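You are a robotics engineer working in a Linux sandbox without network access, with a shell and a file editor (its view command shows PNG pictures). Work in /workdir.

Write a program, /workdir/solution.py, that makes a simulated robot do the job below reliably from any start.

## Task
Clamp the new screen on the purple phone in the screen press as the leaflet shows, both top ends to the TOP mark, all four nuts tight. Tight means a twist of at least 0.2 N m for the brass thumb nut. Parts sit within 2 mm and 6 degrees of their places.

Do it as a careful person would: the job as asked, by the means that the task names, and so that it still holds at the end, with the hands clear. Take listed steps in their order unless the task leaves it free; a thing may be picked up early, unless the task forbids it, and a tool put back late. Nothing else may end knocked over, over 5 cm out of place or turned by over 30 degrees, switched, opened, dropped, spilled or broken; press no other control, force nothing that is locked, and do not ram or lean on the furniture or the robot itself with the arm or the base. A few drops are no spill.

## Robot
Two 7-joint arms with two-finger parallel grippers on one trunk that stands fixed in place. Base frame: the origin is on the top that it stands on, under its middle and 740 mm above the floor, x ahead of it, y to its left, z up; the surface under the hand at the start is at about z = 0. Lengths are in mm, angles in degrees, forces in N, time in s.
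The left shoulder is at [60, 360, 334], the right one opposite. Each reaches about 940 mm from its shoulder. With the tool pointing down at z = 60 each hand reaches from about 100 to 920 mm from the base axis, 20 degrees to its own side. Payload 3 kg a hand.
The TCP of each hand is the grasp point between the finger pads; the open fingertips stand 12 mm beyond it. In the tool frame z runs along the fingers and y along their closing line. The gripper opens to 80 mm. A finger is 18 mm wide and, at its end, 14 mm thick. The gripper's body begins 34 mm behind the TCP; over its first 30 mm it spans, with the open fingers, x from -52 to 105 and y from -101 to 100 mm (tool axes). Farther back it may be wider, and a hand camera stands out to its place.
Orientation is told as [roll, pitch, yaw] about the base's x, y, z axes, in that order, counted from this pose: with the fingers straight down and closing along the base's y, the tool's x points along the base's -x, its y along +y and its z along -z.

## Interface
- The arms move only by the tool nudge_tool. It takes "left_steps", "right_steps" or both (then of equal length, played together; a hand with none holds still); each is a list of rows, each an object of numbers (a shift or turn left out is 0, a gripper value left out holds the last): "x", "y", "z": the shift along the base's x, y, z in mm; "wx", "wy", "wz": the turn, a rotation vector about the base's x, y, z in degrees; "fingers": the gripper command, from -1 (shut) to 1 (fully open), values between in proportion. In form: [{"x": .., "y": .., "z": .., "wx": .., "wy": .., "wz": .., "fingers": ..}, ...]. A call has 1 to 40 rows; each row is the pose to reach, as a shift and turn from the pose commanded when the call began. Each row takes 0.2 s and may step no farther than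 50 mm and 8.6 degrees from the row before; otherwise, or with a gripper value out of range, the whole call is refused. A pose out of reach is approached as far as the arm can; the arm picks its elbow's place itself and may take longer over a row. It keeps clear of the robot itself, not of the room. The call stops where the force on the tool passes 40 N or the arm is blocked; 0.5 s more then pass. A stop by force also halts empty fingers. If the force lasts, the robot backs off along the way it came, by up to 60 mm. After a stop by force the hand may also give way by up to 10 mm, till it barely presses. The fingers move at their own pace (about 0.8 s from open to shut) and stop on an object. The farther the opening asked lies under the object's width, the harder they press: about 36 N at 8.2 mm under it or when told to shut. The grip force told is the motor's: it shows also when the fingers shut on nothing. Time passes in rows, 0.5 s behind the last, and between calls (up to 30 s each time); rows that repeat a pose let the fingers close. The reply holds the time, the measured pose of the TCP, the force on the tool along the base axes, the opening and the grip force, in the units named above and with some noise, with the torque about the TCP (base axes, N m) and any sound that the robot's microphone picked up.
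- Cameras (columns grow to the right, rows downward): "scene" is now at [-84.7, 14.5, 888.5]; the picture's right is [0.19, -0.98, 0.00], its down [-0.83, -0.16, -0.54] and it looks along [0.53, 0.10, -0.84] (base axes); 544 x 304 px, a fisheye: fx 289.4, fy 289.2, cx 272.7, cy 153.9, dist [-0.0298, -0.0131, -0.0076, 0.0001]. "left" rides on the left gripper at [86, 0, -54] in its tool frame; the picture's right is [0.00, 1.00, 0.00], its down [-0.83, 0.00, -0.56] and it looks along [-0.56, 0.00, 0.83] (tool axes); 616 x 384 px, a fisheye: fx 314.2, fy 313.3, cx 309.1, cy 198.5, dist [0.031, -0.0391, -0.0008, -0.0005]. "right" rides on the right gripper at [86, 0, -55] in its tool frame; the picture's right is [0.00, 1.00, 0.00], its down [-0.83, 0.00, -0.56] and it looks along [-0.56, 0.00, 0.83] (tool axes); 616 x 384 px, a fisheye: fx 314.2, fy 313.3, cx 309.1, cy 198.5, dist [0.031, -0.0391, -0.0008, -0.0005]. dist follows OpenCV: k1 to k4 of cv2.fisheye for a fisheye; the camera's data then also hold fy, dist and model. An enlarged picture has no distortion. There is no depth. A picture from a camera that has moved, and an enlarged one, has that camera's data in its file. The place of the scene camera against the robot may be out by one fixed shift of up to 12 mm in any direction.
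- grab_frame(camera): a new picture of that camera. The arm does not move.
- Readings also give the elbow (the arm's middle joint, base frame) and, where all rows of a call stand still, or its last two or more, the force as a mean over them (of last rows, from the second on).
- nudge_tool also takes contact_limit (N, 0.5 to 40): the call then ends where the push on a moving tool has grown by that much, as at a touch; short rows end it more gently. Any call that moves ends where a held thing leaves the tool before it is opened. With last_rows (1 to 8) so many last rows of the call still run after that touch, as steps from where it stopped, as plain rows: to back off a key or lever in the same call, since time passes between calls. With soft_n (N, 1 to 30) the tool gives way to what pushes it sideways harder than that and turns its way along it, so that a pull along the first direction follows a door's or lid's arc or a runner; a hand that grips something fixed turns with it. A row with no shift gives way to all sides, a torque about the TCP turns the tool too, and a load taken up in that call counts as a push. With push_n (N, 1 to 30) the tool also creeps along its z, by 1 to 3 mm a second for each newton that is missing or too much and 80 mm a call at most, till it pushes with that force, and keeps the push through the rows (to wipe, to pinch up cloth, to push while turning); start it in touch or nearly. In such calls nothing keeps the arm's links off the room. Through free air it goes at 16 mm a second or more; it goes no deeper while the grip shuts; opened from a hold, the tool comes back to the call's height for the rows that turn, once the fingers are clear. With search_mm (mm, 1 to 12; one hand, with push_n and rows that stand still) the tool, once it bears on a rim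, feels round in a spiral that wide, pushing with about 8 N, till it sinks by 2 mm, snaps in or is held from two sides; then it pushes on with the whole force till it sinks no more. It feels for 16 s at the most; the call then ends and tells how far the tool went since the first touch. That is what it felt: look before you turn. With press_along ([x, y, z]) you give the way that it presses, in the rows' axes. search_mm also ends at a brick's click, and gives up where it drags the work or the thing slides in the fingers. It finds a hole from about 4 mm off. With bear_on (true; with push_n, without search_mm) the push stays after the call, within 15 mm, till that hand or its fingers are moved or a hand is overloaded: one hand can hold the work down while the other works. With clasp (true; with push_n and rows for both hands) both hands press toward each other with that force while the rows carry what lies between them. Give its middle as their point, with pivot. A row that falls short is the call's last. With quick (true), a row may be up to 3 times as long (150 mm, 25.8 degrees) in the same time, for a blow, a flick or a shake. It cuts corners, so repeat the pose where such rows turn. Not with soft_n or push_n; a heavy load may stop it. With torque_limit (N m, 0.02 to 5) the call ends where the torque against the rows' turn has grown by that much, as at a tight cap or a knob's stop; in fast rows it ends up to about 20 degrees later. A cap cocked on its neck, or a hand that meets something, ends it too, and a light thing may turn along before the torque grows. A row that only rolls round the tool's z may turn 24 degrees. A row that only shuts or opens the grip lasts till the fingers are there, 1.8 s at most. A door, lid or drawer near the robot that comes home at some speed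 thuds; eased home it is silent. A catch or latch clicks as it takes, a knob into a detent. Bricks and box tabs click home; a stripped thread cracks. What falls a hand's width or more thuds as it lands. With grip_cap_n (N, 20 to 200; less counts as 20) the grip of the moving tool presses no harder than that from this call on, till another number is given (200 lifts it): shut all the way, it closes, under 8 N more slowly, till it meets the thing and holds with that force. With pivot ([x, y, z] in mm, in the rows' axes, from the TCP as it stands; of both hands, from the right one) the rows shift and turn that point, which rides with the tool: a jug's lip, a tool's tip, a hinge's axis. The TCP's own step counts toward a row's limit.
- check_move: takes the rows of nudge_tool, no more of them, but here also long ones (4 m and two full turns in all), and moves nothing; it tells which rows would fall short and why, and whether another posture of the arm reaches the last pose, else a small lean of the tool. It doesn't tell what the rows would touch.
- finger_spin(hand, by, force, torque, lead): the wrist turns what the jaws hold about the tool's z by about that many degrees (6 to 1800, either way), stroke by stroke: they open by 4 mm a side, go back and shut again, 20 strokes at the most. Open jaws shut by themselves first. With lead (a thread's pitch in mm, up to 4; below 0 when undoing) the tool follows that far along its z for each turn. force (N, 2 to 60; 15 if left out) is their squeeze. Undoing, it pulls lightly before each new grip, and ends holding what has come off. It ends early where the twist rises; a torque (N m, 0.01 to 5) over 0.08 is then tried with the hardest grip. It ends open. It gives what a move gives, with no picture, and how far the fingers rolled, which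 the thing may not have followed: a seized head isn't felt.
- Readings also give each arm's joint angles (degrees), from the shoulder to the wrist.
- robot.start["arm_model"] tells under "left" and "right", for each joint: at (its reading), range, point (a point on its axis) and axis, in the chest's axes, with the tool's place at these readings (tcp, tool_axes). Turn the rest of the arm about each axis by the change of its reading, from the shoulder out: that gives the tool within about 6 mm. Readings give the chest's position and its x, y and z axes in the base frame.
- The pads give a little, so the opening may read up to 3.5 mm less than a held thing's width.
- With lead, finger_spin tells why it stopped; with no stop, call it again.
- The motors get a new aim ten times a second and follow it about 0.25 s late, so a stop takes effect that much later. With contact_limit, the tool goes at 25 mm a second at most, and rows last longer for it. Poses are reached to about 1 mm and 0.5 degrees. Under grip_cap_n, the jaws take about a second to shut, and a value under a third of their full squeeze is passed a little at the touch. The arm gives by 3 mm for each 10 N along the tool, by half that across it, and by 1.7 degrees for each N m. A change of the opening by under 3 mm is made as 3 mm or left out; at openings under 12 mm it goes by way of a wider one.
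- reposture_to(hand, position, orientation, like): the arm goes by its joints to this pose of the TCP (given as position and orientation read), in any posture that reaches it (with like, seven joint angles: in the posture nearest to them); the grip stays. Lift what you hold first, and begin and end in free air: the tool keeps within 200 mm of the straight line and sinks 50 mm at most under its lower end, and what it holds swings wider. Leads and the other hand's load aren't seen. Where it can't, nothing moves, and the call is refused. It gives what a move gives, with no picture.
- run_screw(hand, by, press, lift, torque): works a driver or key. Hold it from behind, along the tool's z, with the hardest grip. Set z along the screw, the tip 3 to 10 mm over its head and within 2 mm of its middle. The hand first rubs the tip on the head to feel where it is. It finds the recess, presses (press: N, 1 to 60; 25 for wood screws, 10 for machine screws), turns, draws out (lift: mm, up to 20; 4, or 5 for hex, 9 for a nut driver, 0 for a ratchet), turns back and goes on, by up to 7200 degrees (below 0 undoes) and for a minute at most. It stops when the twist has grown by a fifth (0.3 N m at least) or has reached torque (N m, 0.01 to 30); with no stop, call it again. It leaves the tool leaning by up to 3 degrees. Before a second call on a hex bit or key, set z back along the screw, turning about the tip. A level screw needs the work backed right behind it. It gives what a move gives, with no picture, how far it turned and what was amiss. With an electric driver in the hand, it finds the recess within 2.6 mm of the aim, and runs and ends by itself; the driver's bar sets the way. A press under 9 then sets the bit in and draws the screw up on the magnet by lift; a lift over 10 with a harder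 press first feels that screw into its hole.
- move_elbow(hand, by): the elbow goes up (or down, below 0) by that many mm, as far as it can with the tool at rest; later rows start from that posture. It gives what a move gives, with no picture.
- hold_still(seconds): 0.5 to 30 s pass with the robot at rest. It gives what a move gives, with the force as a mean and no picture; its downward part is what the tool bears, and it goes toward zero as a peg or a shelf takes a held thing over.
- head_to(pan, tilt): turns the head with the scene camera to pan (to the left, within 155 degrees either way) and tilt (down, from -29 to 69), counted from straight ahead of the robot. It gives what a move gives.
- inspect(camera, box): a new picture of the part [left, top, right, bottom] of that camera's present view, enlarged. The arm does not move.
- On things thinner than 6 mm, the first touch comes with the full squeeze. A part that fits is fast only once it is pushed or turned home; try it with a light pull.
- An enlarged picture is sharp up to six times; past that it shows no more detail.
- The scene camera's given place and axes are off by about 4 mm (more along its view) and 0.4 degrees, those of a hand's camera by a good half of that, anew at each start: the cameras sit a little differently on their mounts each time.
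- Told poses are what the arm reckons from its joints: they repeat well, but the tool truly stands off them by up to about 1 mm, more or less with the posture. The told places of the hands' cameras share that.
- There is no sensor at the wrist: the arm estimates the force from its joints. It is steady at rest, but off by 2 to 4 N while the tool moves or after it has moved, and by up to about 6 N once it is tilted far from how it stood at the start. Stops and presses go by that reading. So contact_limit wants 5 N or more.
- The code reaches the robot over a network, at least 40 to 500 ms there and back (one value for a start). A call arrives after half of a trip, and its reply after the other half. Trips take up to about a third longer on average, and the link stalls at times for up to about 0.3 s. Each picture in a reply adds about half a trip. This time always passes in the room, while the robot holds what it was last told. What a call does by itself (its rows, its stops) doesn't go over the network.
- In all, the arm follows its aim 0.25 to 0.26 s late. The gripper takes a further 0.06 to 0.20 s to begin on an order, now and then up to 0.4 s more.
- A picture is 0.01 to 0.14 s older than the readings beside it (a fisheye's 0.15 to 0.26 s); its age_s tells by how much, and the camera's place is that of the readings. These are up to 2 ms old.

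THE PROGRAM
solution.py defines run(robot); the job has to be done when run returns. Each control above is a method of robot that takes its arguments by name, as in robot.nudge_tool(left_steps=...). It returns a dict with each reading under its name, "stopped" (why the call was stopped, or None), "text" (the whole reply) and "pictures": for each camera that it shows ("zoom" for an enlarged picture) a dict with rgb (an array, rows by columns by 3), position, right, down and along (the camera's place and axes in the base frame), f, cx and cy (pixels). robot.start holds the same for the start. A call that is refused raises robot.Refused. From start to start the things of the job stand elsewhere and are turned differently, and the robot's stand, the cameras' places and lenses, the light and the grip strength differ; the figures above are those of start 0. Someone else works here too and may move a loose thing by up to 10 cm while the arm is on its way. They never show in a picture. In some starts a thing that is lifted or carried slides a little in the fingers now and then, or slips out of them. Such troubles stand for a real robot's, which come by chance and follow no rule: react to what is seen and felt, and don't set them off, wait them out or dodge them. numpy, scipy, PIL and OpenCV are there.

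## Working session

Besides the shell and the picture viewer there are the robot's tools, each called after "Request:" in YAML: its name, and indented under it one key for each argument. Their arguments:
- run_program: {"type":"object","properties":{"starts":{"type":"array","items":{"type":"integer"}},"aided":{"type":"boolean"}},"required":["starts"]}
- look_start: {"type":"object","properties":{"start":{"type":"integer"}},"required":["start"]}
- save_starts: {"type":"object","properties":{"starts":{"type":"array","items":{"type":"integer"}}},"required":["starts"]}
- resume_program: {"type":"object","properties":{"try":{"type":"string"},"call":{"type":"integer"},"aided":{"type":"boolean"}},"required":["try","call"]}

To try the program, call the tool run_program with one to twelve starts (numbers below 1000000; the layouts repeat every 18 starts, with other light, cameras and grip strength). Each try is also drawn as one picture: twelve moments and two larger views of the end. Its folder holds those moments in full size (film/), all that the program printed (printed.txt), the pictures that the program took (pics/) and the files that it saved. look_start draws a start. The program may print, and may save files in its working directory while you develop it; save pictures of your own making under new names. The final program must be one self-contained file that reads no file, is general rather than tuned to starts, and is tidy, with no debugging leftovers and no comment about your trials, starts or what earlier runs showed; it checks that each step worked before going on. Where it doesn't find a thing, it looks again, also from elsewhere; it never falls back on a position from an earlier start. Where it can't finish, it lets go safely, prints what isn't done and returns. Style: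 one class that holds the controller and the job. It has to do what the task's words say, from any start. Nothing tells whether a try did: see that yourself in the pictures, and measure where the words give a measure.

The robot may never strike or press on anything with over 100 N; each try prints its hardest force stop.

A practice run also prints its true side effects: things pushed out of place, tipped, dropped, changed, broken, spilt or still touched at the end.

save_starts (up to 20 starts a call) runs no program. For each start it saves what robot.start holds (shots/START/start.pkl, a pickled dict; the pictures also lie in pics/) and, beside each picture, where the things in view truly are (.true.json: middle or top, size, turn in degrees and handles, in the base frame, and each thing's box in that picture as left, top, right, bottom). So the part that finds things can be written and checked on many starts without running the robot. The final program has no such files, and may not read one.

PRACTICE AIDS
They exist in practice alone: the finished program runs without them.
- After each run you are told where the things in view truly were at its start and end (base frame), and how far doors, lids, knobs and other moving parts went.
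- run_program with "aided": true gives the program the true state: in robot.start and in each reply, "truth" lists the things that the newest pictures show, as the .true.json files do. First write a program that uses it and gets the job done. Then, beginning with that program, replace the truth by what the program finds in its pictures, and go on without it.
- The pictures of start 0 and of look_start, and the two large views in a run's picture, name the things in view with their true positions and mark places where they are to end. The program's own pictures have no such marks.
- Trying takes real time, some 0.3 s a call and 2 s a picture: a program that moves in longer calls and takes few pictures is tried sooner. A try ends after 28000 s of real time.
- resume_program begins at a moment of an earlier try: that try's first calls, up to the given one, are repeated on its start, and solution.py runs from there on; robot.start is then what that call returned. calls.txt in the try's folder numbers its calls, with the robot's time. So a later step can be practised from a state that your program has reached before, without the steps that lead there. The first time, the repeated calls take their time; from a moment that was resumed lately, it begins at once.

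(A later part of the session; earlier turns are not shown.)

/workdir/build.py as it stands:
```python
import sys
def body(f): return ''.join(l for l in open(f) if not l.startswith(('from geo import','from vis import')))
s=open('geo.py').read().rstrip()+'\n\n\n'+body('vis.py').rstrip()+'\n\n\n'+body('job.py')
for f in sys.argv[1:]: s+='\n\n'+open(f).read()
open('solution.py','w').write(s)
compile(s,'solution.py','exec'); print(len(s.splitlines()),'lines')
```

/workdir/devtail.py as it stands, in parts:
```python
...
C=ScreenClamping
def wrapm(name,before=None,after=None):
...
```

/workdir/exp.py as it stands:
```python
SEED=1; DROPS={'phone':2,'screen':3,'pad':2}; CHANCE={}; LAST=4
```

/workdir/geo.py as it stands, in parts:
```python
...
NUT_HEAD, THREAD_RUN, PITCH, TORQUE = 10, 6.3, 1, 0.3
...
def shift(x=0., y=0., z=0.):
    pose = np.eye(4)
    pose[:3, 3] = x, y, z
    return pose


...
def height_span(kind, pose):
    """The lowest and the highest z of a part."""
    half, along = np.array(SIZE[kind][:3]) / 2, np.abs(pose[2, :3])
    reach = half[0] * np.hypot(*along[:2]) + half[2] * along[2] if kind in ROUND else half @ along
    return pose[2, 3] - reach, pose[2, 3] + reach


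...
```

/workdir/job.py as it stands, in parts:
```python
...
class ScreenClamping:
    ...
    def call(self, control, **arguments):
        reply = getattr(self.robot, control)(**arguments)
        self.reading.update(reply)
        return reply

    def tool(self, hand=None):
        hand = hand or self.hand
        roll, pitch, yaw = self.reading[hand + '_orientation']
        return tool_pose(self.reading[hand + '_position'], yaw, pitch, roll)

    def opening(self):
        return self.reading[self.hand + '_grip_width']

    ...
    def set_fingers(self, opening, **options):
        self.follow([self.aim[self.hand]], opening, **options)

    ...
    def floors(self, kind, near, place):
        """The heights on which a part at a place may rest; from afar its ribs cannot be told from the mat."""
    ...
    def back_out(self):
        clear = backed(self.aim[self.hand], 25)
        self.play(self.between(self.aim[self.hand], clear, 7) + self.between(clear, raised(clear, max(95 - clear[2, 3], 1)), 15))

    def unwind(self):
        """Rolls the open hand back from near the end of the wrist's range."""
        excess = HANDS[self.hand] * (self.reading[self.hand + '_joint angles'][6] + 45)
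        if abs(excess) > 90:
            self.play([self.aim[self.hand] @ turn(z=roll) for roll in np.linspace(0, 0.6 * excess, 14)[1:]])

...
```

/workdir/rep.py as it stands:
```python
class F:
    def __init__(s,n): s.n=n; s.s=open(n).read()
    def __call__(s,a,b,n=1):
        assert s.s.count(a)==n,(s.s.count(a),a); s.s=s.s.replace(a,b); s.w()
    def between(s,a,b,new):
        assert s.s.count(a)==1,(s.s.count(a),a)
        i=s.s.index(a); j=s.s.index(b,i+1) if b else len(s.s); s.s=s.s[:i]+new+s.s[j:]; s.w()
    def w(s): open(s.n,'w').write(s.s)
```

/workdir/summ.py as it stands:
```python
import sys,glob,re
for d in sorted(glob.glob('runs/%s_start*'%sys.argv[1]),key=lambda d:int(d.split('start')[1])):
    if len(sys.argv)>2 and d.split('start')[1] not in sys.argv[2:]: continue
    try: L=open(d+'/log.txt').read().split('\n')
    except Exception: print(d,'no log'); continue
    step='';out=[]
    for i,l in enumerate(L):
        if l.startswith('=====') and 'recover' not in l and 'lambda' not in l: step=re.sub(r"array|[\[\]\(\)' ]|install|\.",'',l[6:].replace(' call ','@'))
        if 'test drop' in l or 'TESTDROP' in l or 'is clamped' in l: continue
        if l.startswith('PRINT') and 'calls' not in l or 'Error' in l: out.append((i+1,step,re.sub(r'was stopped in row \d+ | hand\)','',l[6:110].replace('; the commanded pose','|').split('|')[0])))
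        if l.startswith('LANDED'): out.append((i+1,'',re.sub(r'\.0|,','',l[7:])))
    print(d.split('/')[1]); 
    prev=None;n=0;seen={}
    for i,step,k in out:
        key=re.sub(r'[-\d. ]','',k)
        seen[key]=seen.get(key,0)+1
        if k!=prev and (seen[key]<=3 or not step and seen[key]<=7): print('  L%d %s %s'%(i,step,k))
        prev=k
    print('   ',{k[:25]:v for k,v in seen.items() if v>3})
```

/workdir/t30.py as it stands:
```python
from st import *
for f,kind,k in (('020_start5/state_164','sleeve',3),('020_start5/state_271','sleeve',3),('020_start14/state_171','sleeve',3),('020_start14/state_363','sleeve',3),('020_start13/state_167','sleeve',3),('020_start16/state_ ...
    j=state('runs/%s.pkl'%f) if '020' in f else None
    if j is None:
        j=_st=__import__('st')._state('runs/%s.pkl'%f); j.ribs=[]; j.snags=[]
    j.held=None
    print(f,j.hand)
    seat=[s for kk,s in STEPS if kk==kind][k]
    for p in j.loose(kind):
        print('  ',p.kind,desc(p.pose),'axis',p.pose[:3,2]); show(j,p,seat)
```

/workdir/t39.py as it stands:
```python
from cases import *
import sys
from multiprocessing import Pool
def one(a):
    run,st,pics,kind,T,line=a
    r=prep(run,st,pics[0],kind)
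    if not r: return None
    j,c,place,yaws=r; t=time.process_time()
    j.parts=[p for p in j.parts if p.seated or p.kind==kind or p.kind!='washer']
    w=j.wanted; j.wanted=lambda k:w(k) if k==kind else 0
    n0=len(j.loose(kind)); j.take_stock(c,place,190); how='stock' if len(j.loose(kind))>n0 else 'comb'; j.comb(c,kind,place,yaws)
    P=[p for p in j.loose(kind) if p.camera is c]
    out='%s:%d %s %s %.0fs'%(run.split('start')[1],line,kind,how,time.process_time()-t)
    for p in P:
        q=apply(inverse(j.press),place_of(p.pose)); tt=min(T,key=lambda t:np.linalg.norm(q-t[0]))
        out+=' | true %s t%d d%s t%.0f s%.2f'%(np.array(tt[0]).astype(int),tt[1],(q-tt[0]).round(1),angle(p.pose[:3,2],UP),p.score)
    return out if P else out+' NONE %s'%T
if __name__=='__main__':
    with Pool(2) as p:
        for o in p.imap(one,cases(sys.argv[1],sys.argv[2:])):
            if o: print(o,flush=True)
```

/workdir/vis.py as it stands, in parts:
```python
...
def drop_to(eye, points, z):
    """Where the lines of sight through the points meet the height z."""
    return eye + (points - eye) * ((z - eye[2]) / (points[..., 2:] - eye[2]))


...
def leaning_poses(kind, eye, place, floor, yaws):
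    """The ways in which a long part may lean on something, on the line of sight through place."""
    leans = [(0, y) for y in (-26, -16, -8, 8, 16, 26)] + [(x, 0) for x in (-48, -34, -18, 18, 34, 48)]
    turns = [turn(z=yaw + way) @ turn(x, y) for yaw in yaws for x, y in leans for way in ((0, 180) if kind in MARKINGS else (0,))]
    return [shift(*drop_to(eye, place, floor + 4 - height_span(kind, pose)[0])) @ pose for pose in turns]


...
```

```bash
cd /workdir && cat > e_g.py <<'EOF'
from rep import F
v=F('vis.py')
v("def leaning_poses(kind, eye, place, floor, yaws):","def leaning_poses(kind, eye, place, floors, yaws):")
v("return [shift(*drop_to(eye, place, floor + 4 - height_span(kind, pose)[0])) @ pose for pose in turns]","return [shift(*drop_to(eye, place, floor + 4 - height_span(kind, pose)[0])) @ pose for floor in floors for pose in turns]")
v("leaning_poses(kind, eye, place, floors[0], wider)","leaning_poses(kind, eye, place, {floors[0], floors[-1]}, wider)")
EOF
python e_g.py; cat >> stress.py <<'EOF'
_T0=_t.time(); CAP=1200
def _cap(s,*a,**k):
    if _t.time()-_T0>CAP: raise TimeoutError('cap')
wrapm('install',before=_cap)
def _spin(s,seat,height):
    s.held=None
    s.call('finger_spin',hand=s.hand,by=300,force=15,torque=TORQUE,lead=PITCH); s.aim[s.hand]=s.tool()
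    if s.opening()<33: s.set_fingers(36)
    s.unwind(); s.back_out(); return True
C.spin=_spin
EOF
echo "SEED=2; DROPS={'nut':4,'washer':3}; CHANCE={'nut':.6,'washer':.5}; LAST=18" > exp.py
(OMP_NUM_THREADS=1 timeout 300 python t39.py 023 pad; timeout 250 python t30.py) 2>&1 | cut -c1-190
```

```text
1:353 pad stock 0s | true [-35  17  16] t1 d[0.7 0.3 0.4] t1 s1.09
1:412 pad stock 0s | true [-53  22  16] t2 d[ 0.9 -0.   0.7] t2 s1.07
2:526 pad stock 1s | true [-75  72   2] t16 d[ 0.5 -0.6  0.6] t16 s0.98
2:575 pad comb 12s NONE [([-65.0, 41.0, 30.0], 39)]
3:379 pad stock 0s | true [-123   54    8] t15 d[-0.5  2.6 -0.6] t15 s1.06
3:416 pad stock 1s | true [-101   43    8] t19 d[0.3 2.3 0.1] t20 s1.04
8:1213 pad stock 0s | true [-143   74    0] t12 d[-1.9 -1.1  0. ] t8 s1.07
8:1261 pad stock 0s | true [-109   63    2] t10 d[-0.6 -0.8 -0.9] t10 s0.99
11:443 pad stock 1s | true [-145   80    0] t10 d[ 0.3  0.3 -1.2] t11 s0.90
11:487 pad stock 0s | true [-41  21  16] t1 d[ 0.3 -0.   0.5] t2 s1.07
14:1928 pad comb 5s | true [-49  27  29] t40 d[ 0.9  0.5 -1.8] t39 s0.88
14:1993 pad stock 1s | true [-161  116   -8] t0 d[ 0.5  0.1 -0.5] t0 s0.97
14:2029 pad stock 1s | true [-45  25  27] t33 d[ 0.3  2.  -3.3] t19 s0.89
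14:2070 pad stock 1s | true [-45  25  27] t33 d[ 0.3  0.8 -0.4] t33 s0.91
14:2109 pad stock 1s | true [-43  33  31] t46 d[ 0.2  0.4 -0.9] t47 s0.95
17:509 pad stock 0s | true [-237  132   -8] t0 d[-0.1 -0.8 -0.5] t0 s1.07
17:549 pad stock 1s | true [-110   62    2] t10 d[ 0.7 -0.5 -0.9] t10 s0.95
020_start5/state_164 right
   sleeve [459.98 227.23   8.13] yaw -9.2 tilt 89.4 axis [ 0.99 -0.16  0.01]
     right stage 7.76 pick [455.6  227.93  17.22] yaw -9.2 lean [ -4.14 -25.67] put [ 327.94 -163.64   21.79] yaw -30.0 lean [25.29 43.81] tilt 166 4.0s
     right stage 7.77 pick [455.6  227.93  17.22] yaw -9.2 lean [ -4.14 -25.67] put [ 325.08 -152.97   21.79] yaw 60.0 lean [-43.81  25.29] tilt 166 4.0s
     done 4.0s
020_start5/state_271 right
   sleeve [427.46  35.46   9.75] yaw -0.3 tilt 89.0 axis [ 1.   -0.    0.02]
     right stage 8.96 pick [423.73  35.48  18.98] yaw -0.3 lean [ -0.11 -22.  ] put [ 327.67 -163.48   22.26] yaw -30.0 lean [24.48 42.41] tilt 160 3.6s
     right stage 8.97 pick [423.73  35.48  18.98] yaw -0.3 lean [ -0.11 -22.  ] put [ 324.93 -153.23   22.26] yaw 60.0 lean [-42.41  24.48] tilt 160 3.6s
     done 3.6s
020_start14/state_171 right
   sleeve [459.94  14.38   6.91] yaw 179.0 tilt 90.0 axis [-1.    0.02  0.  ]
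     right stage 8.77 pick [456.28  14.44  15.98] yaw -1.0 lean [ -0.37 -22.  ] put [375.02 185.05  21.12] yaw 180.0 lean [  0. -54.] tilt 14 3.8s
     right stage 8.84 pick [456.28  14.44  15.98] yaw -1.0 lean [ -0.37 -22.  ] put [378.97 191.9   21.12] yaw 120.0 lean [-46.76 -27.  ] tilt 14 4.0s
     done 4.0s
020_start14/state_363 right
   sleeve [428.37 -24.95   9.28] yaw 0.2 tilt 88.7 axis [1.   0.   0.02]
     right stage 11.72 pick [428.11 -24.95  16.81] yaw 0.2 lean [ 0.01 -2.  ] put [427.7   95.06  17.77] yaw 0.0 lean [-0. -2.] tilt 89 3.3s
     right stage 11.72 pick [428.63 -24.95  16.81] yaw 0.2 lean [-0.01  2.  ] put [428.22  95.06  17.77] yaw -0.0 lean [-0.  2.] tilt 89 3.3s
     done 3.3s
020_start13/state_167 right
   sleeve [514.19 -18.48   6.97] yaw 0.3 tilt 89.1 axis [1.   0.01 0.02]
     right stage 8.48 pick [509.69 -18.51  16.2 ] yaw 0.3 lean [  0.15 -26.  ] put [457.84 197.88  21.84] yaw 150.0 lean [-25.47 -44.11] tilt 166 4.2s
     right stage 8.48 pick [509.69 -18.51  16.2 ] yaw 0.3 lean [  0.15 -26.  ] put [456.78 193.89  21.84] yaw 180.0 lean [ -0.   -50.93] tilt 166 4.2s
     done 4.2s
020_start16/state_108 right
   pad [412.78 263.89   8.  ] yaw 89.8 tilt 0.0 axis [0. 0. 1.]
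     right direct 1.01 pick [412.78 263.89  17.3 ] yaw 89.8 lean [ 0. -0.] put [312.66  35.13  40.8 ] yaw 89.7 lean [ 0. -0.]  0.1s
     right direct 1.07 pick [412.78 263.89  20.3 ] yaw 89.8 lean [ 0. -0.] put [312.66  35.13  43.8 ] yaw 89.7 lean [ 0. -0.]  0.1s
     done 0.1s
020_start7/state_429 left
   nut [ 503.12 -414.97    7.5 ] yaw -43.4 tilt 0.0 axis [0. 0. 1.]
     right stage 5.92 pick [ 503.12 -414.97   15.3 ] yaw -13.4 lean [-0. -0.] put [418.33  84.73  18.3 ] yaw -0.0 lean [-0. -0.] tilt 0 4.6s
     right stage 5.92 pick [ 503.12 -414.97   15.3 ] yaw -13.4 lean [-0. -0.] put [463.32 144.74  18.3 ] yaw -0.0 lean [-0. -0.] tilt 0 4.6s
     done 4.6s
   nut [ 438.73 -402.33    7.5 ] yaw -35.0 tilt 0.0 axis [0. 0. 1.]
     right stage 6.44 pick [ 438.73 -402.33   19.3 ] yaw 55.0 lean [ 0. -0.] put [418.33  84.73  22.3 ] yaw 60.0 lean [ 0. -0.] tilt 0 3.0s
     right stage 6.44 pick [ 438.73 -402.33   19.3 ] yaw 70.0 lean [ 0. -0.] put [418.33  84.73  22.3 ] yaw 75.0 lean [ 0. -0.] tilt 0 3.0s
     done 3.0s
020_start9/state_421 left
   nut [ 509.91 -409.27    7.5 ] yaw -33.6 tilt 0.0 axis [0. 0. 1.]
     right stage 5.91 pick [ 509.91 -409.27   15.3 ] yaw -3.6 lean [-0. -0.] put [432.04  85.58  18.3 ] yaw -0.0 lean [-0. -0.] tilt 0 4.9s
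     right stage 5.91 pick [ 509.91 -409.27   15.3 ] yaw -3.6 lean [-0. -0.] put [431.7  160.58  18.3 ] yaw -0.0 lean [-0. -0.] tilt 0 4.9s
     done 4.9s
   nut [ 226.46 -389.25   10.5 ] yaw -45.4 tilt 0.0 axis [0. 0. 1.]
     left stage 6.65 pick [ 226.46 -389.25   20.21] yaw -135.4 lean [-10.54  10.68] put [432.04  85.58  20.21] yaw -150.0 lean [-7.5  12.99] tilt 0 1.3s
     left stage 6.65 pick [ 226.46 -389.25   20.21] yaw -135.4 lean [-10.54  10.68] put [431.7  160.58  20.21] yaw -150.0 lean [-7.5  12.99] tilt 0 1.3s
     done 1.3s
018_start16/state_472 left
   nut [ 271.91 -124.48   17.47] yaw -88.5 tilt 99.9 axis [ 0.    0.99 -0.17]
     left stage 10.36 pick [ 271.91 -124.38   20.47] yaw -90.0 lean [-2.  0.] put [ 371.51 -189.85   20.1 ] yaw -90.0 lean [-2.    0.52] tilt 100 3.8s
     left stage 10.36 pick [ 271.91 -124.59   20.47] yaw -90.0 lean [ 2. -0.] put [ 356.87 -114.99   20.1 ] yaw -90.1 lean [2.   0.52] tilt 100 3.8s
     done 3.8s
```

```bash
cd /workdir && python build.py devtail.py stress.py exp.py
```

```text
1884 lines
```

Request:
run_program:
  starts: [0,1,3,6,7,9,12,17]
  aided: true

```text
start 0: the program ran to its end; ended at 543 s after 380 calls; force stops 0; side effects: none; picture: runs/024_start0/film.png
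truly, at the start (base frame, mm): purple phone body middle [273.0, 220.0, 14.0], turned -88.0 degrees; replacement screen middle [358.0, 220.0, 11.0], turned -92.0 degrees; yellow pressure pad middle [452.0, 258.0, 8.0], turned -113.0 degrees; red clamp bar middle [123.0, -22.0, 5.0], turned -178.0 degrees; red clamp bar middle [303.0, -220.0, 8.0], turned -88.0 degrees; white stop sleeve middle [487.0, 81.0, 14.0], turned -26.0 degrees; thick washer middle [268.0, -280.0, 12.0], turned -90.0 degrees; white stop sleeve middle [494.0, 129.0, 14.0], turned -91.0 degrees; thick washer middle [268.0, -325.0, 12.0], turned -90.0 degrees; white stop sleeve middle [470.0, 34.0, 14.0], turned 81.0 degrees; thick washer middle [328.0, -280.0, 12.0], turned -90.0 degrees; white stop sleeve middle [418.0, -2.0, 14.0], turned -176.0 degrees; thick washer middle [328.0, -325.0, 12.0], turned -90.0 degrees; brass thumb nut middle [355.0, -149.0, 11.0], turned 3.0 degrees; brass thumb nut middle [493.0, -113.0, 11.0], turned 77.0 degrees; brass thumb nut middle [383.0, -360.0, 9.0], turned 103.0 degrees
truly, at the end (base frame, mm): purple phone body middle [313.0, -15.0, 21.0], turned -90.0 degrees; replacement screen middle [313.0, -15.0, 26.0], turned -90.0 degrees; yellow pressure pad middle [314.0, -14.0, 32.0], turned -90.0 degrees; red clamp bar middle [313.0, 24.0, 42.0], turned -90.0 degrees; red clamp bar middle [314.0, -52.0, 42.0], turned -90.0 degrees; white stop sleeve middle [261.0, 23.0, 26.0], turned -22.0 degrees; thick washer middle [261.0, -53.0, 49.0], turned -101.0 degrees; white stop sleeve middle [365.0, -53.0, 26.0], turned -84.0 degrees; thick washer middle [262.0, -12.0, 17.0], turned -84.0 degrees; white stop sleeve middle [366.0, 23.0, 26.0], turned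 80.0 degrees; thick washer middle [365.0, 23.0, 49.0], turned -80.0 degrees; white stop sleeve middle [261.0, -53.0, 26.0], turned -170.0 degrees; thick washer middle [182.0, -134.0, 9.0], turned -151.0 degrees; brass thumb nut middle [355.0, -149.0, 11.0], turned 3.0 degrees; brass thumb nut middle [493.0, -113.0, 11.0], turned 77.0 degrees; brass thumb nut middle [383.0, -360.0, 9.0], turned 103.0 degrees
ion.py", line 1874, in _cap
    if _t.time()-_T0>CAP: raise TimeoutError('cap')
                          ^^^^^^^^^^^^^^^^^^^^^^^^^
TimeoutError: cap

calls {'calls': 380, 'pics': 82} cpu 85 real 1228

start 1: the program ran to its end; ended at 595 s after 378 calls; force stops 0; side effects: none; picture: runs/024_start1/film.png
truly, at the start (base frame, mm): purple phone body middle [223.0, 170.0, 14.0], turned -88.0 degrees; replacement screen middle [308.0, 170.0, 11.0], turned -92.0 degrees; yellow pressure pad middle [424.0, 240.0, 8.0], turned -146.0 degrees; red clamp bar middle [220.0, -206.0, 8.0], turned -104.0 degrees; red clamp bar middle [253.0, -270.0, 8.0], turned -88.0 degrees; white stop sleeve middle [427.0, -1.0, 14.0], turned 175.0 degrees; thick washer middle [218.0, -330.0, 12.0], turned -90.0 degrees; white stop sleeve middle [428.0, -180.0, 14.0], turned -32.0 degrees; thick washer middle [218.0, -375.0, 12.0], turned -90.0 degrees; white stop sleeve middle [365.0, -71.0, 14.0], turned 89.0 degrees; thick washer middle [278.0, -330.0, 12.0], turned -90.0 degrees; white stop sleeve middle [444.0, 26.0, 14.0], turned 1.0 degrees; thick washer middle [278.0, -375.0, 12.0], turned -90.0 degrees; brass thumb nut middle [441.0, -257.0, 11.0], turned 58.0 degrees; brass thumb nut middle [377.0, -152.0, 11.0], turned 72.0 degrees; brass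 thumb nut middle [349.0, -307.0, 11.0], turned 10.0 degrees
truly, at the end (base frame, mm): purple phone body middle [263.0, -65.0, 21.0], turned -90.0 degrees; replacement screen middle [263.0, -65.0, 26.0], turned -90.0 degrees; yellow pressure pad middle [263.0, -65.0, 32.0], turned -90.0 degrees; red clamp bar middle [263.0, -27.0, 42.0], turned -90.0 degrees; red clamp bar middle [263.0, -102.0, 42.0], turned -90.0 degrees; white stop sleeve middle [211.0, -103.0, 26.0], turned 140.0 degrees; thick washer middle [191.0, -60.0, 12.0], turned -99.0 degrees; white stop sleeve middle [315.0, -103.0, 26.0], turned -39.0 degrees; thick washer middle [218.0, -375.0, 12.0], turned -90.0 degrees; white stop sleeve middle [211.0, -27.0, 26.0], turned 75.0 degrees; thick washer middle [211.0, -103.0, 49.0], turned -82.0 degrees; white stop sleeve middle [315.0, -27.0, 26.0], turned 19.0 degrees; thick washer middle [315.0, -27.0, 49.0], turned -79.0 degrees; brass thumb nut middle [441.0, -257.0, 11.0], turned 58.0 degrees; brass thumb nut middle [377.0, -152.0, 11.0], turned 72.0 degrees; brass thumb nut middle [349.0, -307.0, 11.0], turned 10.0 degrees
ion.py", line 1874, in _cap
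    if _t.time()-_T0>CAP: raise TimeoutError('cap')
                          ^^^^^^^^^^^^^^^^^^^^^^^^^
TimeoutError: cap

calls {'calls': 378, 'pics': 81} cpu 79 real 1278

start 3: the program ran to its end; ended at 557 s after 386 calls; force stops 0; side effects: none; picture: runs/024_start3/film.png
truly, at the start (base frame, mm): purple phone body middle [223.0, 270.0, 14.0], turned -88.0 degrees; replacement screen middle [308.0, 270.0, 11.0], turned -92.0 degrees; yellow pressure pad middle [404.0, 318.0, 8.0], turned 85.0 degrees; red clamp bar middle [253.0, -115.0, 8.0], turned -90.0 degrees; red clamp bar middle [77.0, -115.0, 5.0], turned 139.0 degrees; white stop sleeve middle [442.0, -15.0, 14.0], turned 105.0 degrees; thick washer middle [218.0, -230.0, 12.0], turned -90.0 degrees; white stop sleeve middle [436.0, 114.0, 14.0], turned -169.0 degrees; thick washer middle [218.0, -275.0, 12.0], turned -90.0 degrees; white stop sleeve middle [279.0, -183.0, 14.0], turned 173.0 degrees; thick washer middle [278.0, -230.0, 12.0], turned -90.0 degrees; white stop sleeve middle [434.0, 22.0, 14.0], turned 82.0 degrees; thick washer middle [278.0, -275.0, 12.0], turned -90.0 degrees; brass thumb nut middle [352.0, 165.0, 11.0], turned 171.0 degrees; brass thumb nut middle [403.0, -151.0, 11.0], turned 74.0 degrees; brass thumb nut middle [422.0, -265.0, 11.0], turned 148.0 degrees
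truly, at the end (base frame, mm): purple phone body middle [263.0, 35.0, 21.0], turned -90.0 degrees; replacement screen middle [263.0, 35.0, 26.0], turned -90.0 degrees; yellow pressure pad middle [263.0, 36.0, 32.0], turned 90.0 degrees; red clamp bar middle [262.0, -3.0, 42.0], turned -90.0 degrees; red clamp bar middle [264.0, 73.0, 42.0], turned 90.0 degrees; white stop sleeve middle [211.0, -3.0, 26.0], turned -99.0 degrees; thick washer middle [211.0, 73.0, 49.0], turned -95.0 degrees; white stop sleeve middle [211.0, 73.0, 26.0], turned -141.0 degrees; thick washer middle [216.0, -166.0, 5.0], turned -86.0 degrees; thick washer middle [211.0, -4.0, 49.0], turned -98.0 degrees; white stop sleeve middle [315.0, 73.0, 26.0], turned 65.0 degrees; thick washer middle [315.0, 73.0, 49.0], turned -93.0 degrees; brass thumb nut middle [352.0, 165.0, 11.0], turned 171.0 degrees; brass thumb nut middle [403.0, -151.0, 11.0], turned 74.0 degrees; brass thumb nut middle [422.0, -265.0, 11.0], turned 148.0 degrees; brass thumb nut middle [428.0, -218.0, 11.0], turned 66.0 degrees
ion.py", line 1874, in _cap
    if _t.time()-_T0>CAP: raise TimeoutError('cap')
                          ^^^^^^^^^^^^^^^^^^^^^^^^^
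TimeoutError: cap

calls {'calls': 386, 'pics': 83} cpu 72 real 1279

start 6: the program ran to its end; ended at 601 s after 364 calls; force stops 0; side effects: none; picture: runs/024_start6/film.png
truly, at the start (base frame, mm): purple phone body middle [273.0, 220.0, 14.0], turned -88.0 degrees; replacement screen middle [358.0, 220.0, 11.0], turned -92.0 degrees; yellow pressure pad middle [476.0, 292.0, 8.0], turned -21.0 degrees; red clamp bar middle [116.0, -109.0, 5.0], turned 177.0 degrees; red clamp bar middle [281.0, -190.0, 8.0], turned 115.0 degrees; white stop sleeve middle [482.0, 21.0, 14.0], turned -65.0 degrees; thick washer middle [268.0, -280.0, 12.0], turned -90.0 degrees; white stop sleeve middle [473.0, -46.0, 14.0], turned 31.0 degrees; thick washer middle [268.0, -325.0, 12.0], turned -90.0 degrees; white stop sleeve middle [354.0, 103.0, 14.0], turned 75.0 degrees; thick washer middle [328.0, -280.0, 12.0], turned -90.0 degrees; white stop sleeve middle [484.0, 121.0, 14.0], turned -97.0 degrees; thick washer middle [328.0, -325.0, 12.0], turned -90.0 degrees; brass thumb nut middle [494.0, 82.0, 11.0], turned -5.0 degrees; brass thumb nut middle [429.0, -131.0, 11.0], turned 15.0 degrees; brass thumb nut middle [457.0, -262.0, 11.0], turned -164.0 degrees
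truly, at the end (base frame, mm): purple phone body middle [313.0, -15.0, 21.0], turned -90.0 degrees; replacement screen middle [313.0, -15.0, 26.0], turned -90.0 degrees; yellow pressure pad middle [314.0, -15.0, 32.0], turned -90.0 degrees; red clamp bar middle [314.0, -54.0, 42.0], turned 90.0 degrees; white stop sleeve middle [365.0, 22.0, 26.0], turned -57.0 degrees; thick washer middle [268.0, -280.0, 12.0], turned -90.0 degrees; white stop sleeve middle [261.0, 22.0, 26.0], turned 20.0 degrees; thick washer middle [260.0, -53.0, 49.0], turned -164.0 degrees; white stop sleeve middle [262.0, -53.0, 26.0], turned 143.0 degrees; thick washer middle [312.0, -226.0, 5.0], turned -108.0 degrees; white stop sleeve middle [365.0, -54.0, 26.0], turned -66.0 degrees; thick washer middle [328.0, -325.0, 12.0], turned -90.0 degrees; brass thumb nut middle [494.0, 82.0, 11.0], turned -5.0 degrees; brass thumb nut middle [429.0, -131.0, 11.0], turned 15.0 degrees; brass thumb nut middle [457.0, -262.0, 11.0], turned -164.0 degrees; brass thumb nut middle [382.0, -268.0, 11.0], turned 34.0 degrees
ion.py", line 1874, in _cap
    if _t.time()-_T0>CAP: raise TimeoutError('cap')
                          ^^^^^^^^^^^^^^^^^^^^^^^^^
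TimeoutError: cap

calls {'calls': 364, 'pics': 78} cpu 69 real 1375

start 7: the program ran to its end; ended at 575 s after 378 calls; force stops 0; side effects: none; picture: runs/024_start7/film.png
truly, at the start (base frame, mm): purple phone body middle [273.0, 170.0, 14.0], turned -88.0 degrees; replacement screen middle [358.0, 170.0, 11.0], turned -92.0 degrees; yellow pressure pad middle [430.0, 266.0, 8.0], turned -89.0 degrees; red clamp bar middle [163.0, -197.0, 5.0], turned -136.0 degrees; red clamp bar middle [303.0, -270.0, 8.0], turned -88.0 degrees; white stop sleeve middle [439.0, -72.0, 14.0], turned -105.0 degrees; thick washer middle [268.0, -330.0, 12.0], turned -90.0 degrees; white stop sleeve middle [461.0, 63.0, 14.0], turned 118.0 degrees; thick washer middle [268.0, -375.0, 12.0], turned -90.0 degrees; white stop sleeve middle [406.0, -188.0, 14.0], turned -151.0 degrees; thick washer middle [328.0, -330.0, 12.0], turned -90.0 degrees; white stop sleeve middle [473.0, -176.0, 14.0], turned -114.0 degrees; thick washer middle [328.0, -375.0, 12.0], turned -90.0 degrees; brass thumb nut middle [486.0, -229.0, 11.0], turned -126.0 degrees; brass thumb nut middle [428.0, -267.0, 11.0], turned -90.0 degrees; brass thumb nut middle [502.0, -414.0, 8.0], turned 6.0 degrees
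truly, at the end (base frame, mm): purple phone body middle [313.0, -65.0, 21.0], turned -90.0 degrees; replacement screen middle [313.0, -65.0, 26.0], turned -90.0 degrees; yellow pressure pad middle [313.0, -64.0, 32.0], turned -90.0 degrees; red clamp bar middle [313.0, -27.0, 42.0], turned -90.0 degrees; red clamp bar middle [313.0, -103.0, 42.0], turned -90.0 degrees; white stop sleeve middle [365.0, -103.0, 26.0], turned -174.0 degrees; thick washer middle [366.0, -27.0, 49.0], turned -79.0 degrees; white stop sleeve middle [261.0, -27.0, 26.0], turned 125.0 degrees; thick washer middle [248.0, -165.0, 12.0], turned -68.0 degrees; white stop sleeve middle [261.0, -102.0, 26.0], turned -145.0 degrees; thick washer middle [261.0, -103.0, 49.0], turned -100.0 degrees; white stop sleeve middle [365.0, -27.0, 26.0], turned -111.0 degrees; thick washer middle [261.0, -27.0, 49.0], turned -87.0 degrees; brass thumb nut middle [486.0, -229.0, 11.0], turned -126.0 degrees; brass thumb nut middle [428.0, -267.0, 11.0], turned -90.0 degrees; brass thumb nut middle [502.0, -414.0, 8.0], turned 6.0 degrees
ion.py", line 1874, in _cap
    if _t.time()-_T0>CAP: raise TimeoutError('cap')
                          ^^^^^^^^^^^^^^^^^^^^^^^^^
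TimeoutError: cap

calls {'calls': 378, 'pics': 82} cpu 73 real 1247

start 9: the program ran to its end; ended at 550 s after 369 calls; force stops 0; side effects: none; picture: runs/024_start9/film.png
truly, at the start (base frame, mm): purple phone body middle [273.0, 170.0, 14.0], turned -88.0 degrees; replacement screen middle [358.0, 170.0, 11.0], turned -92.0 degrees; yellow pressure pad middle [475.0, 257.0, 8.0], turned -162.0 degrees; red clamp bar middle [303.0, -215.0, 8.0], turned -90.0 degrees; red clamp bar middle [232.0, -273.0, 8.0], turned -86.0 degrees; white stop sleeve middle [496.0, -156.0, 14.0], turned 95.0 degrees; thick washer middle [268.0, -330.0, 12.0], turned -90.0 degrees; white stop sleeve middle [489.0, -217.0, 14.0], turned -55.0 degrees; thick washer middle [268.0, -375.0, 12.0], turned -90.0 degrees; white stop sleeve middle [474.0, 48.0, 14.0], turned 52.0 degrees; thick washer middle [328.0, -330.0, 12.0], turned -90.0 degrees; white stop sleeve middle [396.0, 80.0, 14.0], turned 99.0 degrees; thick washer middle [328.0, -375.0, 12.0], turned -90.0 degrees; brass thumb nut middle [436.0, -118.0, 11.0], turned 133.0 degrees; brass thumb nut middle [370.0, -265.0, 11.0], turned 89.0 degrees; brass thumb nut middle [507.0, -408.0, 8.0], turned 106.0 degrees
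truly, at the end (base frame, mm): purple phone body middle [313.0, -65.0, 21.0], turned -90.0 degrees; replacement screen middle [313.0, -65.0, 26.0], turned -90.0 degrees; yellow pressure pad middle [314.0, -65.0, 32.0], turned -90.0 degrees; red clamp bar middle [313.0, -103.0, 42.0], turned -90.0 degrees; red clamp bar middle [314.0, -27.0, 42.0], turned -90.0 degrees; white stop sleeve middle [261.0, -27.0, 26.0], turned 112.0 degrees; thick washer middle [268.0, -330.0, 12.0], turned -90.0 degrees; white stop sleeve middle [365.0, -26.0, 26.0], turned -56.0 degrees; thick washer middle [365.0, -26.0, 49.0], turned -78.0 degrees; white stop sleeve middle [365.0, -102.0, 26.0], turned 42.0 degrees; thick washer middle [261.0, -103.0, 49.0], turned -15.0 degrees; white stop sleeve middle [262.0, -103.0, 26.0], turned 58.0 degrees; thick washer middle [328.0, -375.0, 12.0], turned -90.0 degrees; brass thumb nut middle [436.0, -118.0, 11.0], turned 133.0 degrees; brass thumb nut middle [370.0, -265.0, 11.0], turned 89.0 degrees; brass thumb nut middle [507.0, -408.0, 8.0], turned 106.0 degrees
ion.py", line 1874, in _cap
    if _t.time()-_T0>CAP: raise TimeoutError('cap')
                          ^^^^^^^^^^^^^^^^^^^^^^^^^
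TimeoutError: cap

calls {'calls': 369, 'pics': 81} cpu 72 real 1250

start 12: the program ran to its end; ended at 580 s after 371 calls; force stops 0; side effects: none; picture: runs/024_start12/film.png
truly, at the start (base frame, mm): purple phone body middle [223.0, 270.0, 14.0], turned -88.0 degrees; replacement screen middle [308.0, 270.0, 11.0], turned -92.0 degrees; yellow pressure pad middle [393.0, 270.0, 8.0], turned -87.0 degrees; red clamp bar middle [253.0, -115.0, 8.0], turned -90.0 degrees; red clamp bar middle [35.0, -126.0, 5.0], turned 46.0 degrees; white stop sleeve middle [413.0, 167.0, 14.0], turned -23.0 degrees; white stop sleeve middle [419.0, 60.0, 14.0], turned -63.0 degrees; white stop sleeve middle [429.0, 1.0, 14.0], turned 44.0 degrees; thick washer middle [278.0, -230.0, 12.0], turned -90.0 degrees; white stop sleeve middle [434.0, -128.0, 14.0], turned 12.0 degrees; thick washer middle [278.0, -275.0, 12.0], turned -90.0 degrees; brass thumb nut middle [347.0, -109.0, 11.0], turned 28.0 degrees; brass thumb nut middle [422.0, -167.0, 11.0], turned 38.0 degrees; brass thumb nut middle [339.0, -299.0, 11.0], turned -57.0 degrees; brass thumb nut middle [436.0, -226.0, 11.0], turned -161.0 degrees; screen press leaflet middle [578.0, 156.0, 133.0], turned -92.0 degrees
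truly, at the end (base frame, mm): purple phone body middle [263.0, 35.0, 21.0], turned -90.0 degrees; replacement screen middle [263.0, 35.0, 26.0], turned -90.0 degrees; yellow pressure pad middle [264.0, 36.0, 32.0], turned -90.0 degrees; red clamp bar middle [264.0, -3.0, 42.0], turned -90.0 degrees; red clamp bar middle [263.0, 73.0, 42.0], turned 90.0 degrees; white stop sleeve middle [315.0, -2.0, 26.0], turned -23.0 degrees; thick washer middle [218.0, -230.0, 12.0], turned -90.0 degrees; white stop sleeve middle [315.0, 73.0, 26.0], turned -65.0 degrees; thick washer middle [218.0, -275.0, 12.0], turned -90.0 degrees; white stop sleeve middle [211.0, 74.0, 26.0], turned 36.0 degrees; thick washer middle [261.0, -169.0, 5.0], turned -90.0 degrees; white stop sleeve middle [211.0, -3.0, 26.0], turned 71.0 degrees; thick washer middle [211.0, -3.0, 49.0], turned -123.0 degrees; brass thumb nut middle [347.0, -109.0, 11.0], turned 28.0 degrees; brass thumb nut middle [422.0, -167.0, 11.0], turned 38.0 degrees; brass thumb nut middle [339.0, -299.0, 11.0], turned -57.0 degrees
ion.py", line 1874, in _cap
    if _t.time()-_T0>CAP: raise TimeoutError('cap')
                          ^^^^^^^^^^^^^^^^^^^^^^^^^
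TimeoutError: cap

calls {'calls': 371, 'pics': 77} cpu 87 real 1239

start 17: the program ran to its end; ended at 599 s after 369 calls; force stops 1, the hardest at 40 N; side effects: none; picture: runs/024_start17/film.png
truly, at the start (base frame, mm): purple phone body middle [223.0, 270.0, 14.0], turned -88.0 degrees; replacement screen middle [308.0, 270.0, 11.0], turned -92.0 degrees; yellow pressure pad middle [393.0, 270.0, 8.0], turned -87.0 degrees; red clamp bar middle [203.0, -99.0, 8.0], turned 85.0 degrees; red clamp bar middle [121.0, 126.0, 5.0], turned 4.0 degrees; white stop sleeve middle [424.0, 86.0, 14.0], turned 155.0 degrees; thick washer middle [218.0, -230.0, 12.0], turned -90.0 degrees; white stop sleeve middle [368.0, -84.0, 14.0], turned 158.0 degrees; thick washer middle [218.0, -275.0, 12.0], turned -90.0 degrees; white stop sleeve middle [405.0, 190.0, 14.0], turned -14.0 degrees; thick washer middle [278.0, -230.0, 12.0], turned -90.0 degrees; white stop sleeve middle [367.0, -30.0, 14.0], turned -10.0 degrees; thick washer middle [278.0, -275.0, 12.0], turned -90.0 degrees; brass thumb nut middle [418.0, 5.0, 11.0], turned -29.0 degrees; brass thumb nut middle [315.0, -117.0, 11.0], turned -29.0 degrees; brass thumb nut middle [426.0, -244.0, 11.0], turned -161.0 degrees
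truly, at the end (base frame, mm): purple phone body middle [263.0, 35.0, 21.0], turned -90.0 degrees; replacement screen middle [263.0, 35.0, 26.0], turned -90.0 degrees; yellow pressure pad middle [263.0, 36.0, 32.0], turned -90.0 degrees; red clamp bar middle [263.0, 73.0, 42.0], turned 90.0 degrees; red clamp bar middle [264.0, -2.0, 42.0], turned 90.0 degrees; white stop sleeve middle [316.0, 73.0, 26.0], turned 143.0 degrees; thick washer middle [218.0, -230.0, 12.0], turned -90.0 degrees; white stop sleeve middle [315.0, -3.0, 26.0], turned -178.0 degrees; thick washer middle [218.0, -275.0, 12.0], turned -90.0 degrees; white stop sleeve middle [211.0, -2.0, 26.0], turned -12.0 degrees; thick washer middle [211.0, -2.0, 49.0], turned -96.0 degrees; white stop sleeve middle [211.0, 73.0, 26.0], turned -23.0 degrees; thick washer middle [316.0, 73.0, 49.0], turned -62.0 degrees; brass thumb nut middle [418.0, 5.0, 11.0], turned -29.0 degrees; brass thumb nut middle [315.0, -117.0, 11.0], turned -29.0 degrees; brass thumb nut middle [426.0, -244.0, 11.0], turned -161.0 degrees
ion.py", line 1874, in _cap
    if _t.time()-_T0>CAP: raise TimeoutError('cap')
                          ^^^^^^^^^^^^^^^^^^^^^^^^^
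TimeoutError: cap

calls {'calls': 369, 'pics': 78} cpu 92 real 1285
```

```bash
cd /workdir && python summ.py 024 | cut -c1-260
```

```text
024_start0
  L506  washer 1 2 [([38 -52 32] 0) ([310 -44 -4] 0) ([-38 52 32] 0) ([119 -131 -8] 90)] | [([310 -46 -5] 0 np.float64(11))]
  L569  washer 1 2 [([38 -52 32] 0) ([-3 -51 0] 0) ([-38 52 32] 0) ([119 -131 -8] 90)] | [([-3 -51 -4] 13 np.float64(0.94))]
  L589 gwasher,-38,-52@314  _t.time()-_T0>CAP: raise TimeoutError('cap')
  L591 gwasher,-38,-52@314 tError: cap
    {}
024_start1
  L67 gphone,0,0@27 a move (right: the held thing left the tool
  L78  phone 1 1 [([-235 -37 -2] 0)] | [([-234 -36 -2] 0 np.float64(0.98))]
  L290 gsleeve,38,52@182 the sleeve has moved
  L303 gsleeve,38,52@182 the sleeve is not where it was
  L527  washer 2 2 [([-17 -56 0] 0) ([310 -45 -4] 0) ([38 -52 32] 0) ([-38 52 32] 0)] | [([311 -45 -5] 0 np.float64(14)) ([-16 -55 0] 0 np.float64(0.92))]
  L540 gwasher,-38,-52@341 ish DRAG washer [207.72 -49.56  16.5 ] yaw 136.8 tilt 0.0
  L567 gwasher,-38,-52@341  _t.time()-_T0>CAP: raise TimeoutError('cap')
  L569 gwasher,-38,-52@341 tError: cap
    {}
024_start3
  L134 gpad,0,0@71 the pad has moved
  L145 gpad,0,0@71 the pad is not where it was
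  L458  washer 4 4 [([265 -44 -4] 0) ([201 -47 -11] 0) ([265 16 -4] 0) ([310 16 -4] 0)] | [([317 13 -12] 0 np.float64(1)) ([263 18 -5] 0 np.float64(0.89)) ([264 -42 -5] 0 np.float64(0.96)) ([200 -45 -12] 0 np.float64(11))]
  L581 gwasher,38,52@386  _t.time()-_T0>CAP: raise TimeoutError('cap')
  L583 gwasher,38,52@386 tError: cap
    {}
024_start6
  L64 gphone,0,0@26 a move (right: the held thing left the tool
  L75  phone 1 1 [([-149 -25 -0] 3)] | [([-148 -26 -0] 3 np.float64(0.94))]
  L435  washer 4 4 [([265 -44 -4] 0) ([310 -44 -4] 0) ([211 -1 -11] 0) ([310 16 -4] 0)] | [([311 16 -5] 0 np.float64(12)) ([311 -44 -5] 0 np.float64(14)) ([271 -48 -12] 0 np.float64(0.95)) ([212 -1 -12] 0 np.float64(12))]
  L471  washer 4 4 [([265 -44 -4] 0) ([107 -51 -11] 0) ([211 -1 -11] 0) ([310 16 -4] 0)] | [([311 16 -5] 0 np.float64(12)) ([266 -44 -5] 0 np.float64(0.98)) ([108 -50 -10] 14 np.float64(0.91)) ([212 -1 -12] 0 np.float64(12))]
  L551 gwasher,-38,52@364  _t.time()-_T0>CAP: raise TimeoutError('cap')
  L553 gwasher,-38,52@364 tError: cap
    {}
024_start7
  L479  washer 2 2 [([-38 52 32] 0) ([74 -51 0] 0) ([38 -53 32] 0) ([310 14 -4] 0)] | [([309 16 -5] 0 np.float64(14)) ([73 -49 0] 0 np.float64(0.97))]
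  L492 gwasher,-38,-52@310 ish DRAG washer [ 264.3  -138.79   16.5 ] yaw 63.5 tilt 0.0
  L505 gwasher,-38,-52@310 the washer is not where it was
  L561 gwasher,38,52@378  _t.time()-_T0>CAP: raise TimeoutError('cap')
  L563 gwasher,38,52@378 tError: cap
    {}
024_start9
  L132 gpad,0,0@69 a move (right: the held thing left the tool
  L141  pad 1 1 [([-321 164 -8] 0)] | [([-321 163 -8] 0 np.float64(0.97))]
  L425  washer 4 4 [([265 -46 -4] 0) ([310 -46 -4] 0) ([175 -13 -11] 0) ([310 14 -4] 0)] | [([311 -47 -5] 0 np.float64(13)) ([311 13 -5] 0 np.float64(13)) ([266 -47 -5] 0 np.float64(13)) ([173 -12 -7] 4 np.float64(11))]
  L460  washer 4 4 [([265 -46 -4] 0) ([310 -46 -4] 0) ([75 -81 -11] 180) ([310 14 -4] 0)] | [([311 -47 -5] 0 np.float64(13)) ([311 13 -5] 0 np.float64(13)) ([266 -47 -5] 0 np.float64(13)) ([75 -81 -10] 12 np.float64(0.91))]
  L556 gwasher,-38,-52@369  _t.time()-_T0>CAP: raise TimeoutError('cap')
  L558 gwasher,-38,-52@369 tError: cap
    {}
024_start12
  L422  washer 4 4 [([265 -45 -4] 0) ([310 -45 -4] 0) ([204 -2 -12] 0) ([310 15 -4] 0)] | [([310 -46 -5] 0 np.float64(0.89)) ([311 16 -5] 0 np.float64(13)) ([266 -44 -5] 0 np.float64(0.98)) ([205 -1 -12] 0 np.float64(13))]
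  L461  washer 4 4 [([204 -2 -12] 0) ([87 -41 0] 0)] | [([205 -1 -12] 0 np.float64(13)) ([311 -44 -5] 0 np.float64(14)) ([266 -44 -5] 0 np.float64(14)) ([88 -41 -4] 15 np.float64(14))]
  L496  washer 4 4 [([204 -2 -12] 0) ([86 -41 0] 0)] | [([205 -1 -12] 0 np.float64(13)) ([311 -44 -5] 0 np.float64(14)) ([266 -44 -5] 0 np.float64(14)) ([86 -40 -3] 14 np.float64(13))]
  L557 gwasher,-38,52@371  _t.time()-_T0>CAP: raise TimeoutError('cap')
  L559 gwasher,-38,52@371 tError: cap
    {}
024_start17
  L72 gphone,0,0@25 a move (right: the held thing left the tool
  L86  phone 1 1 [([-99 -19 8] 15)] | [([-98 -20 9] 15 np.float64(0.96))]
  L488  washer 3 3 [([265 -45 -4] 0) ([310 -45 -4] 0) ([37 -52 32] 0) ([69 56 0] 180)] | [([265 -47 -5] 0 np.float64(12)) ([310 -48 -5] 0 np.float64(13)) ([70 53 -4] 10 np.float64(0.89))]
  L501 gwasher,-38,52@310 ish DRAG washer [317.74 -34.4   16.5 ] yaw 99.6 tilt 0.0
  L560 gwasher,-38,-52@369  _t.time()-_T0>CAP: raise TimeoutError('cap')
  L562 gwasher,-38,-52@369 tError: cap
    {}
```

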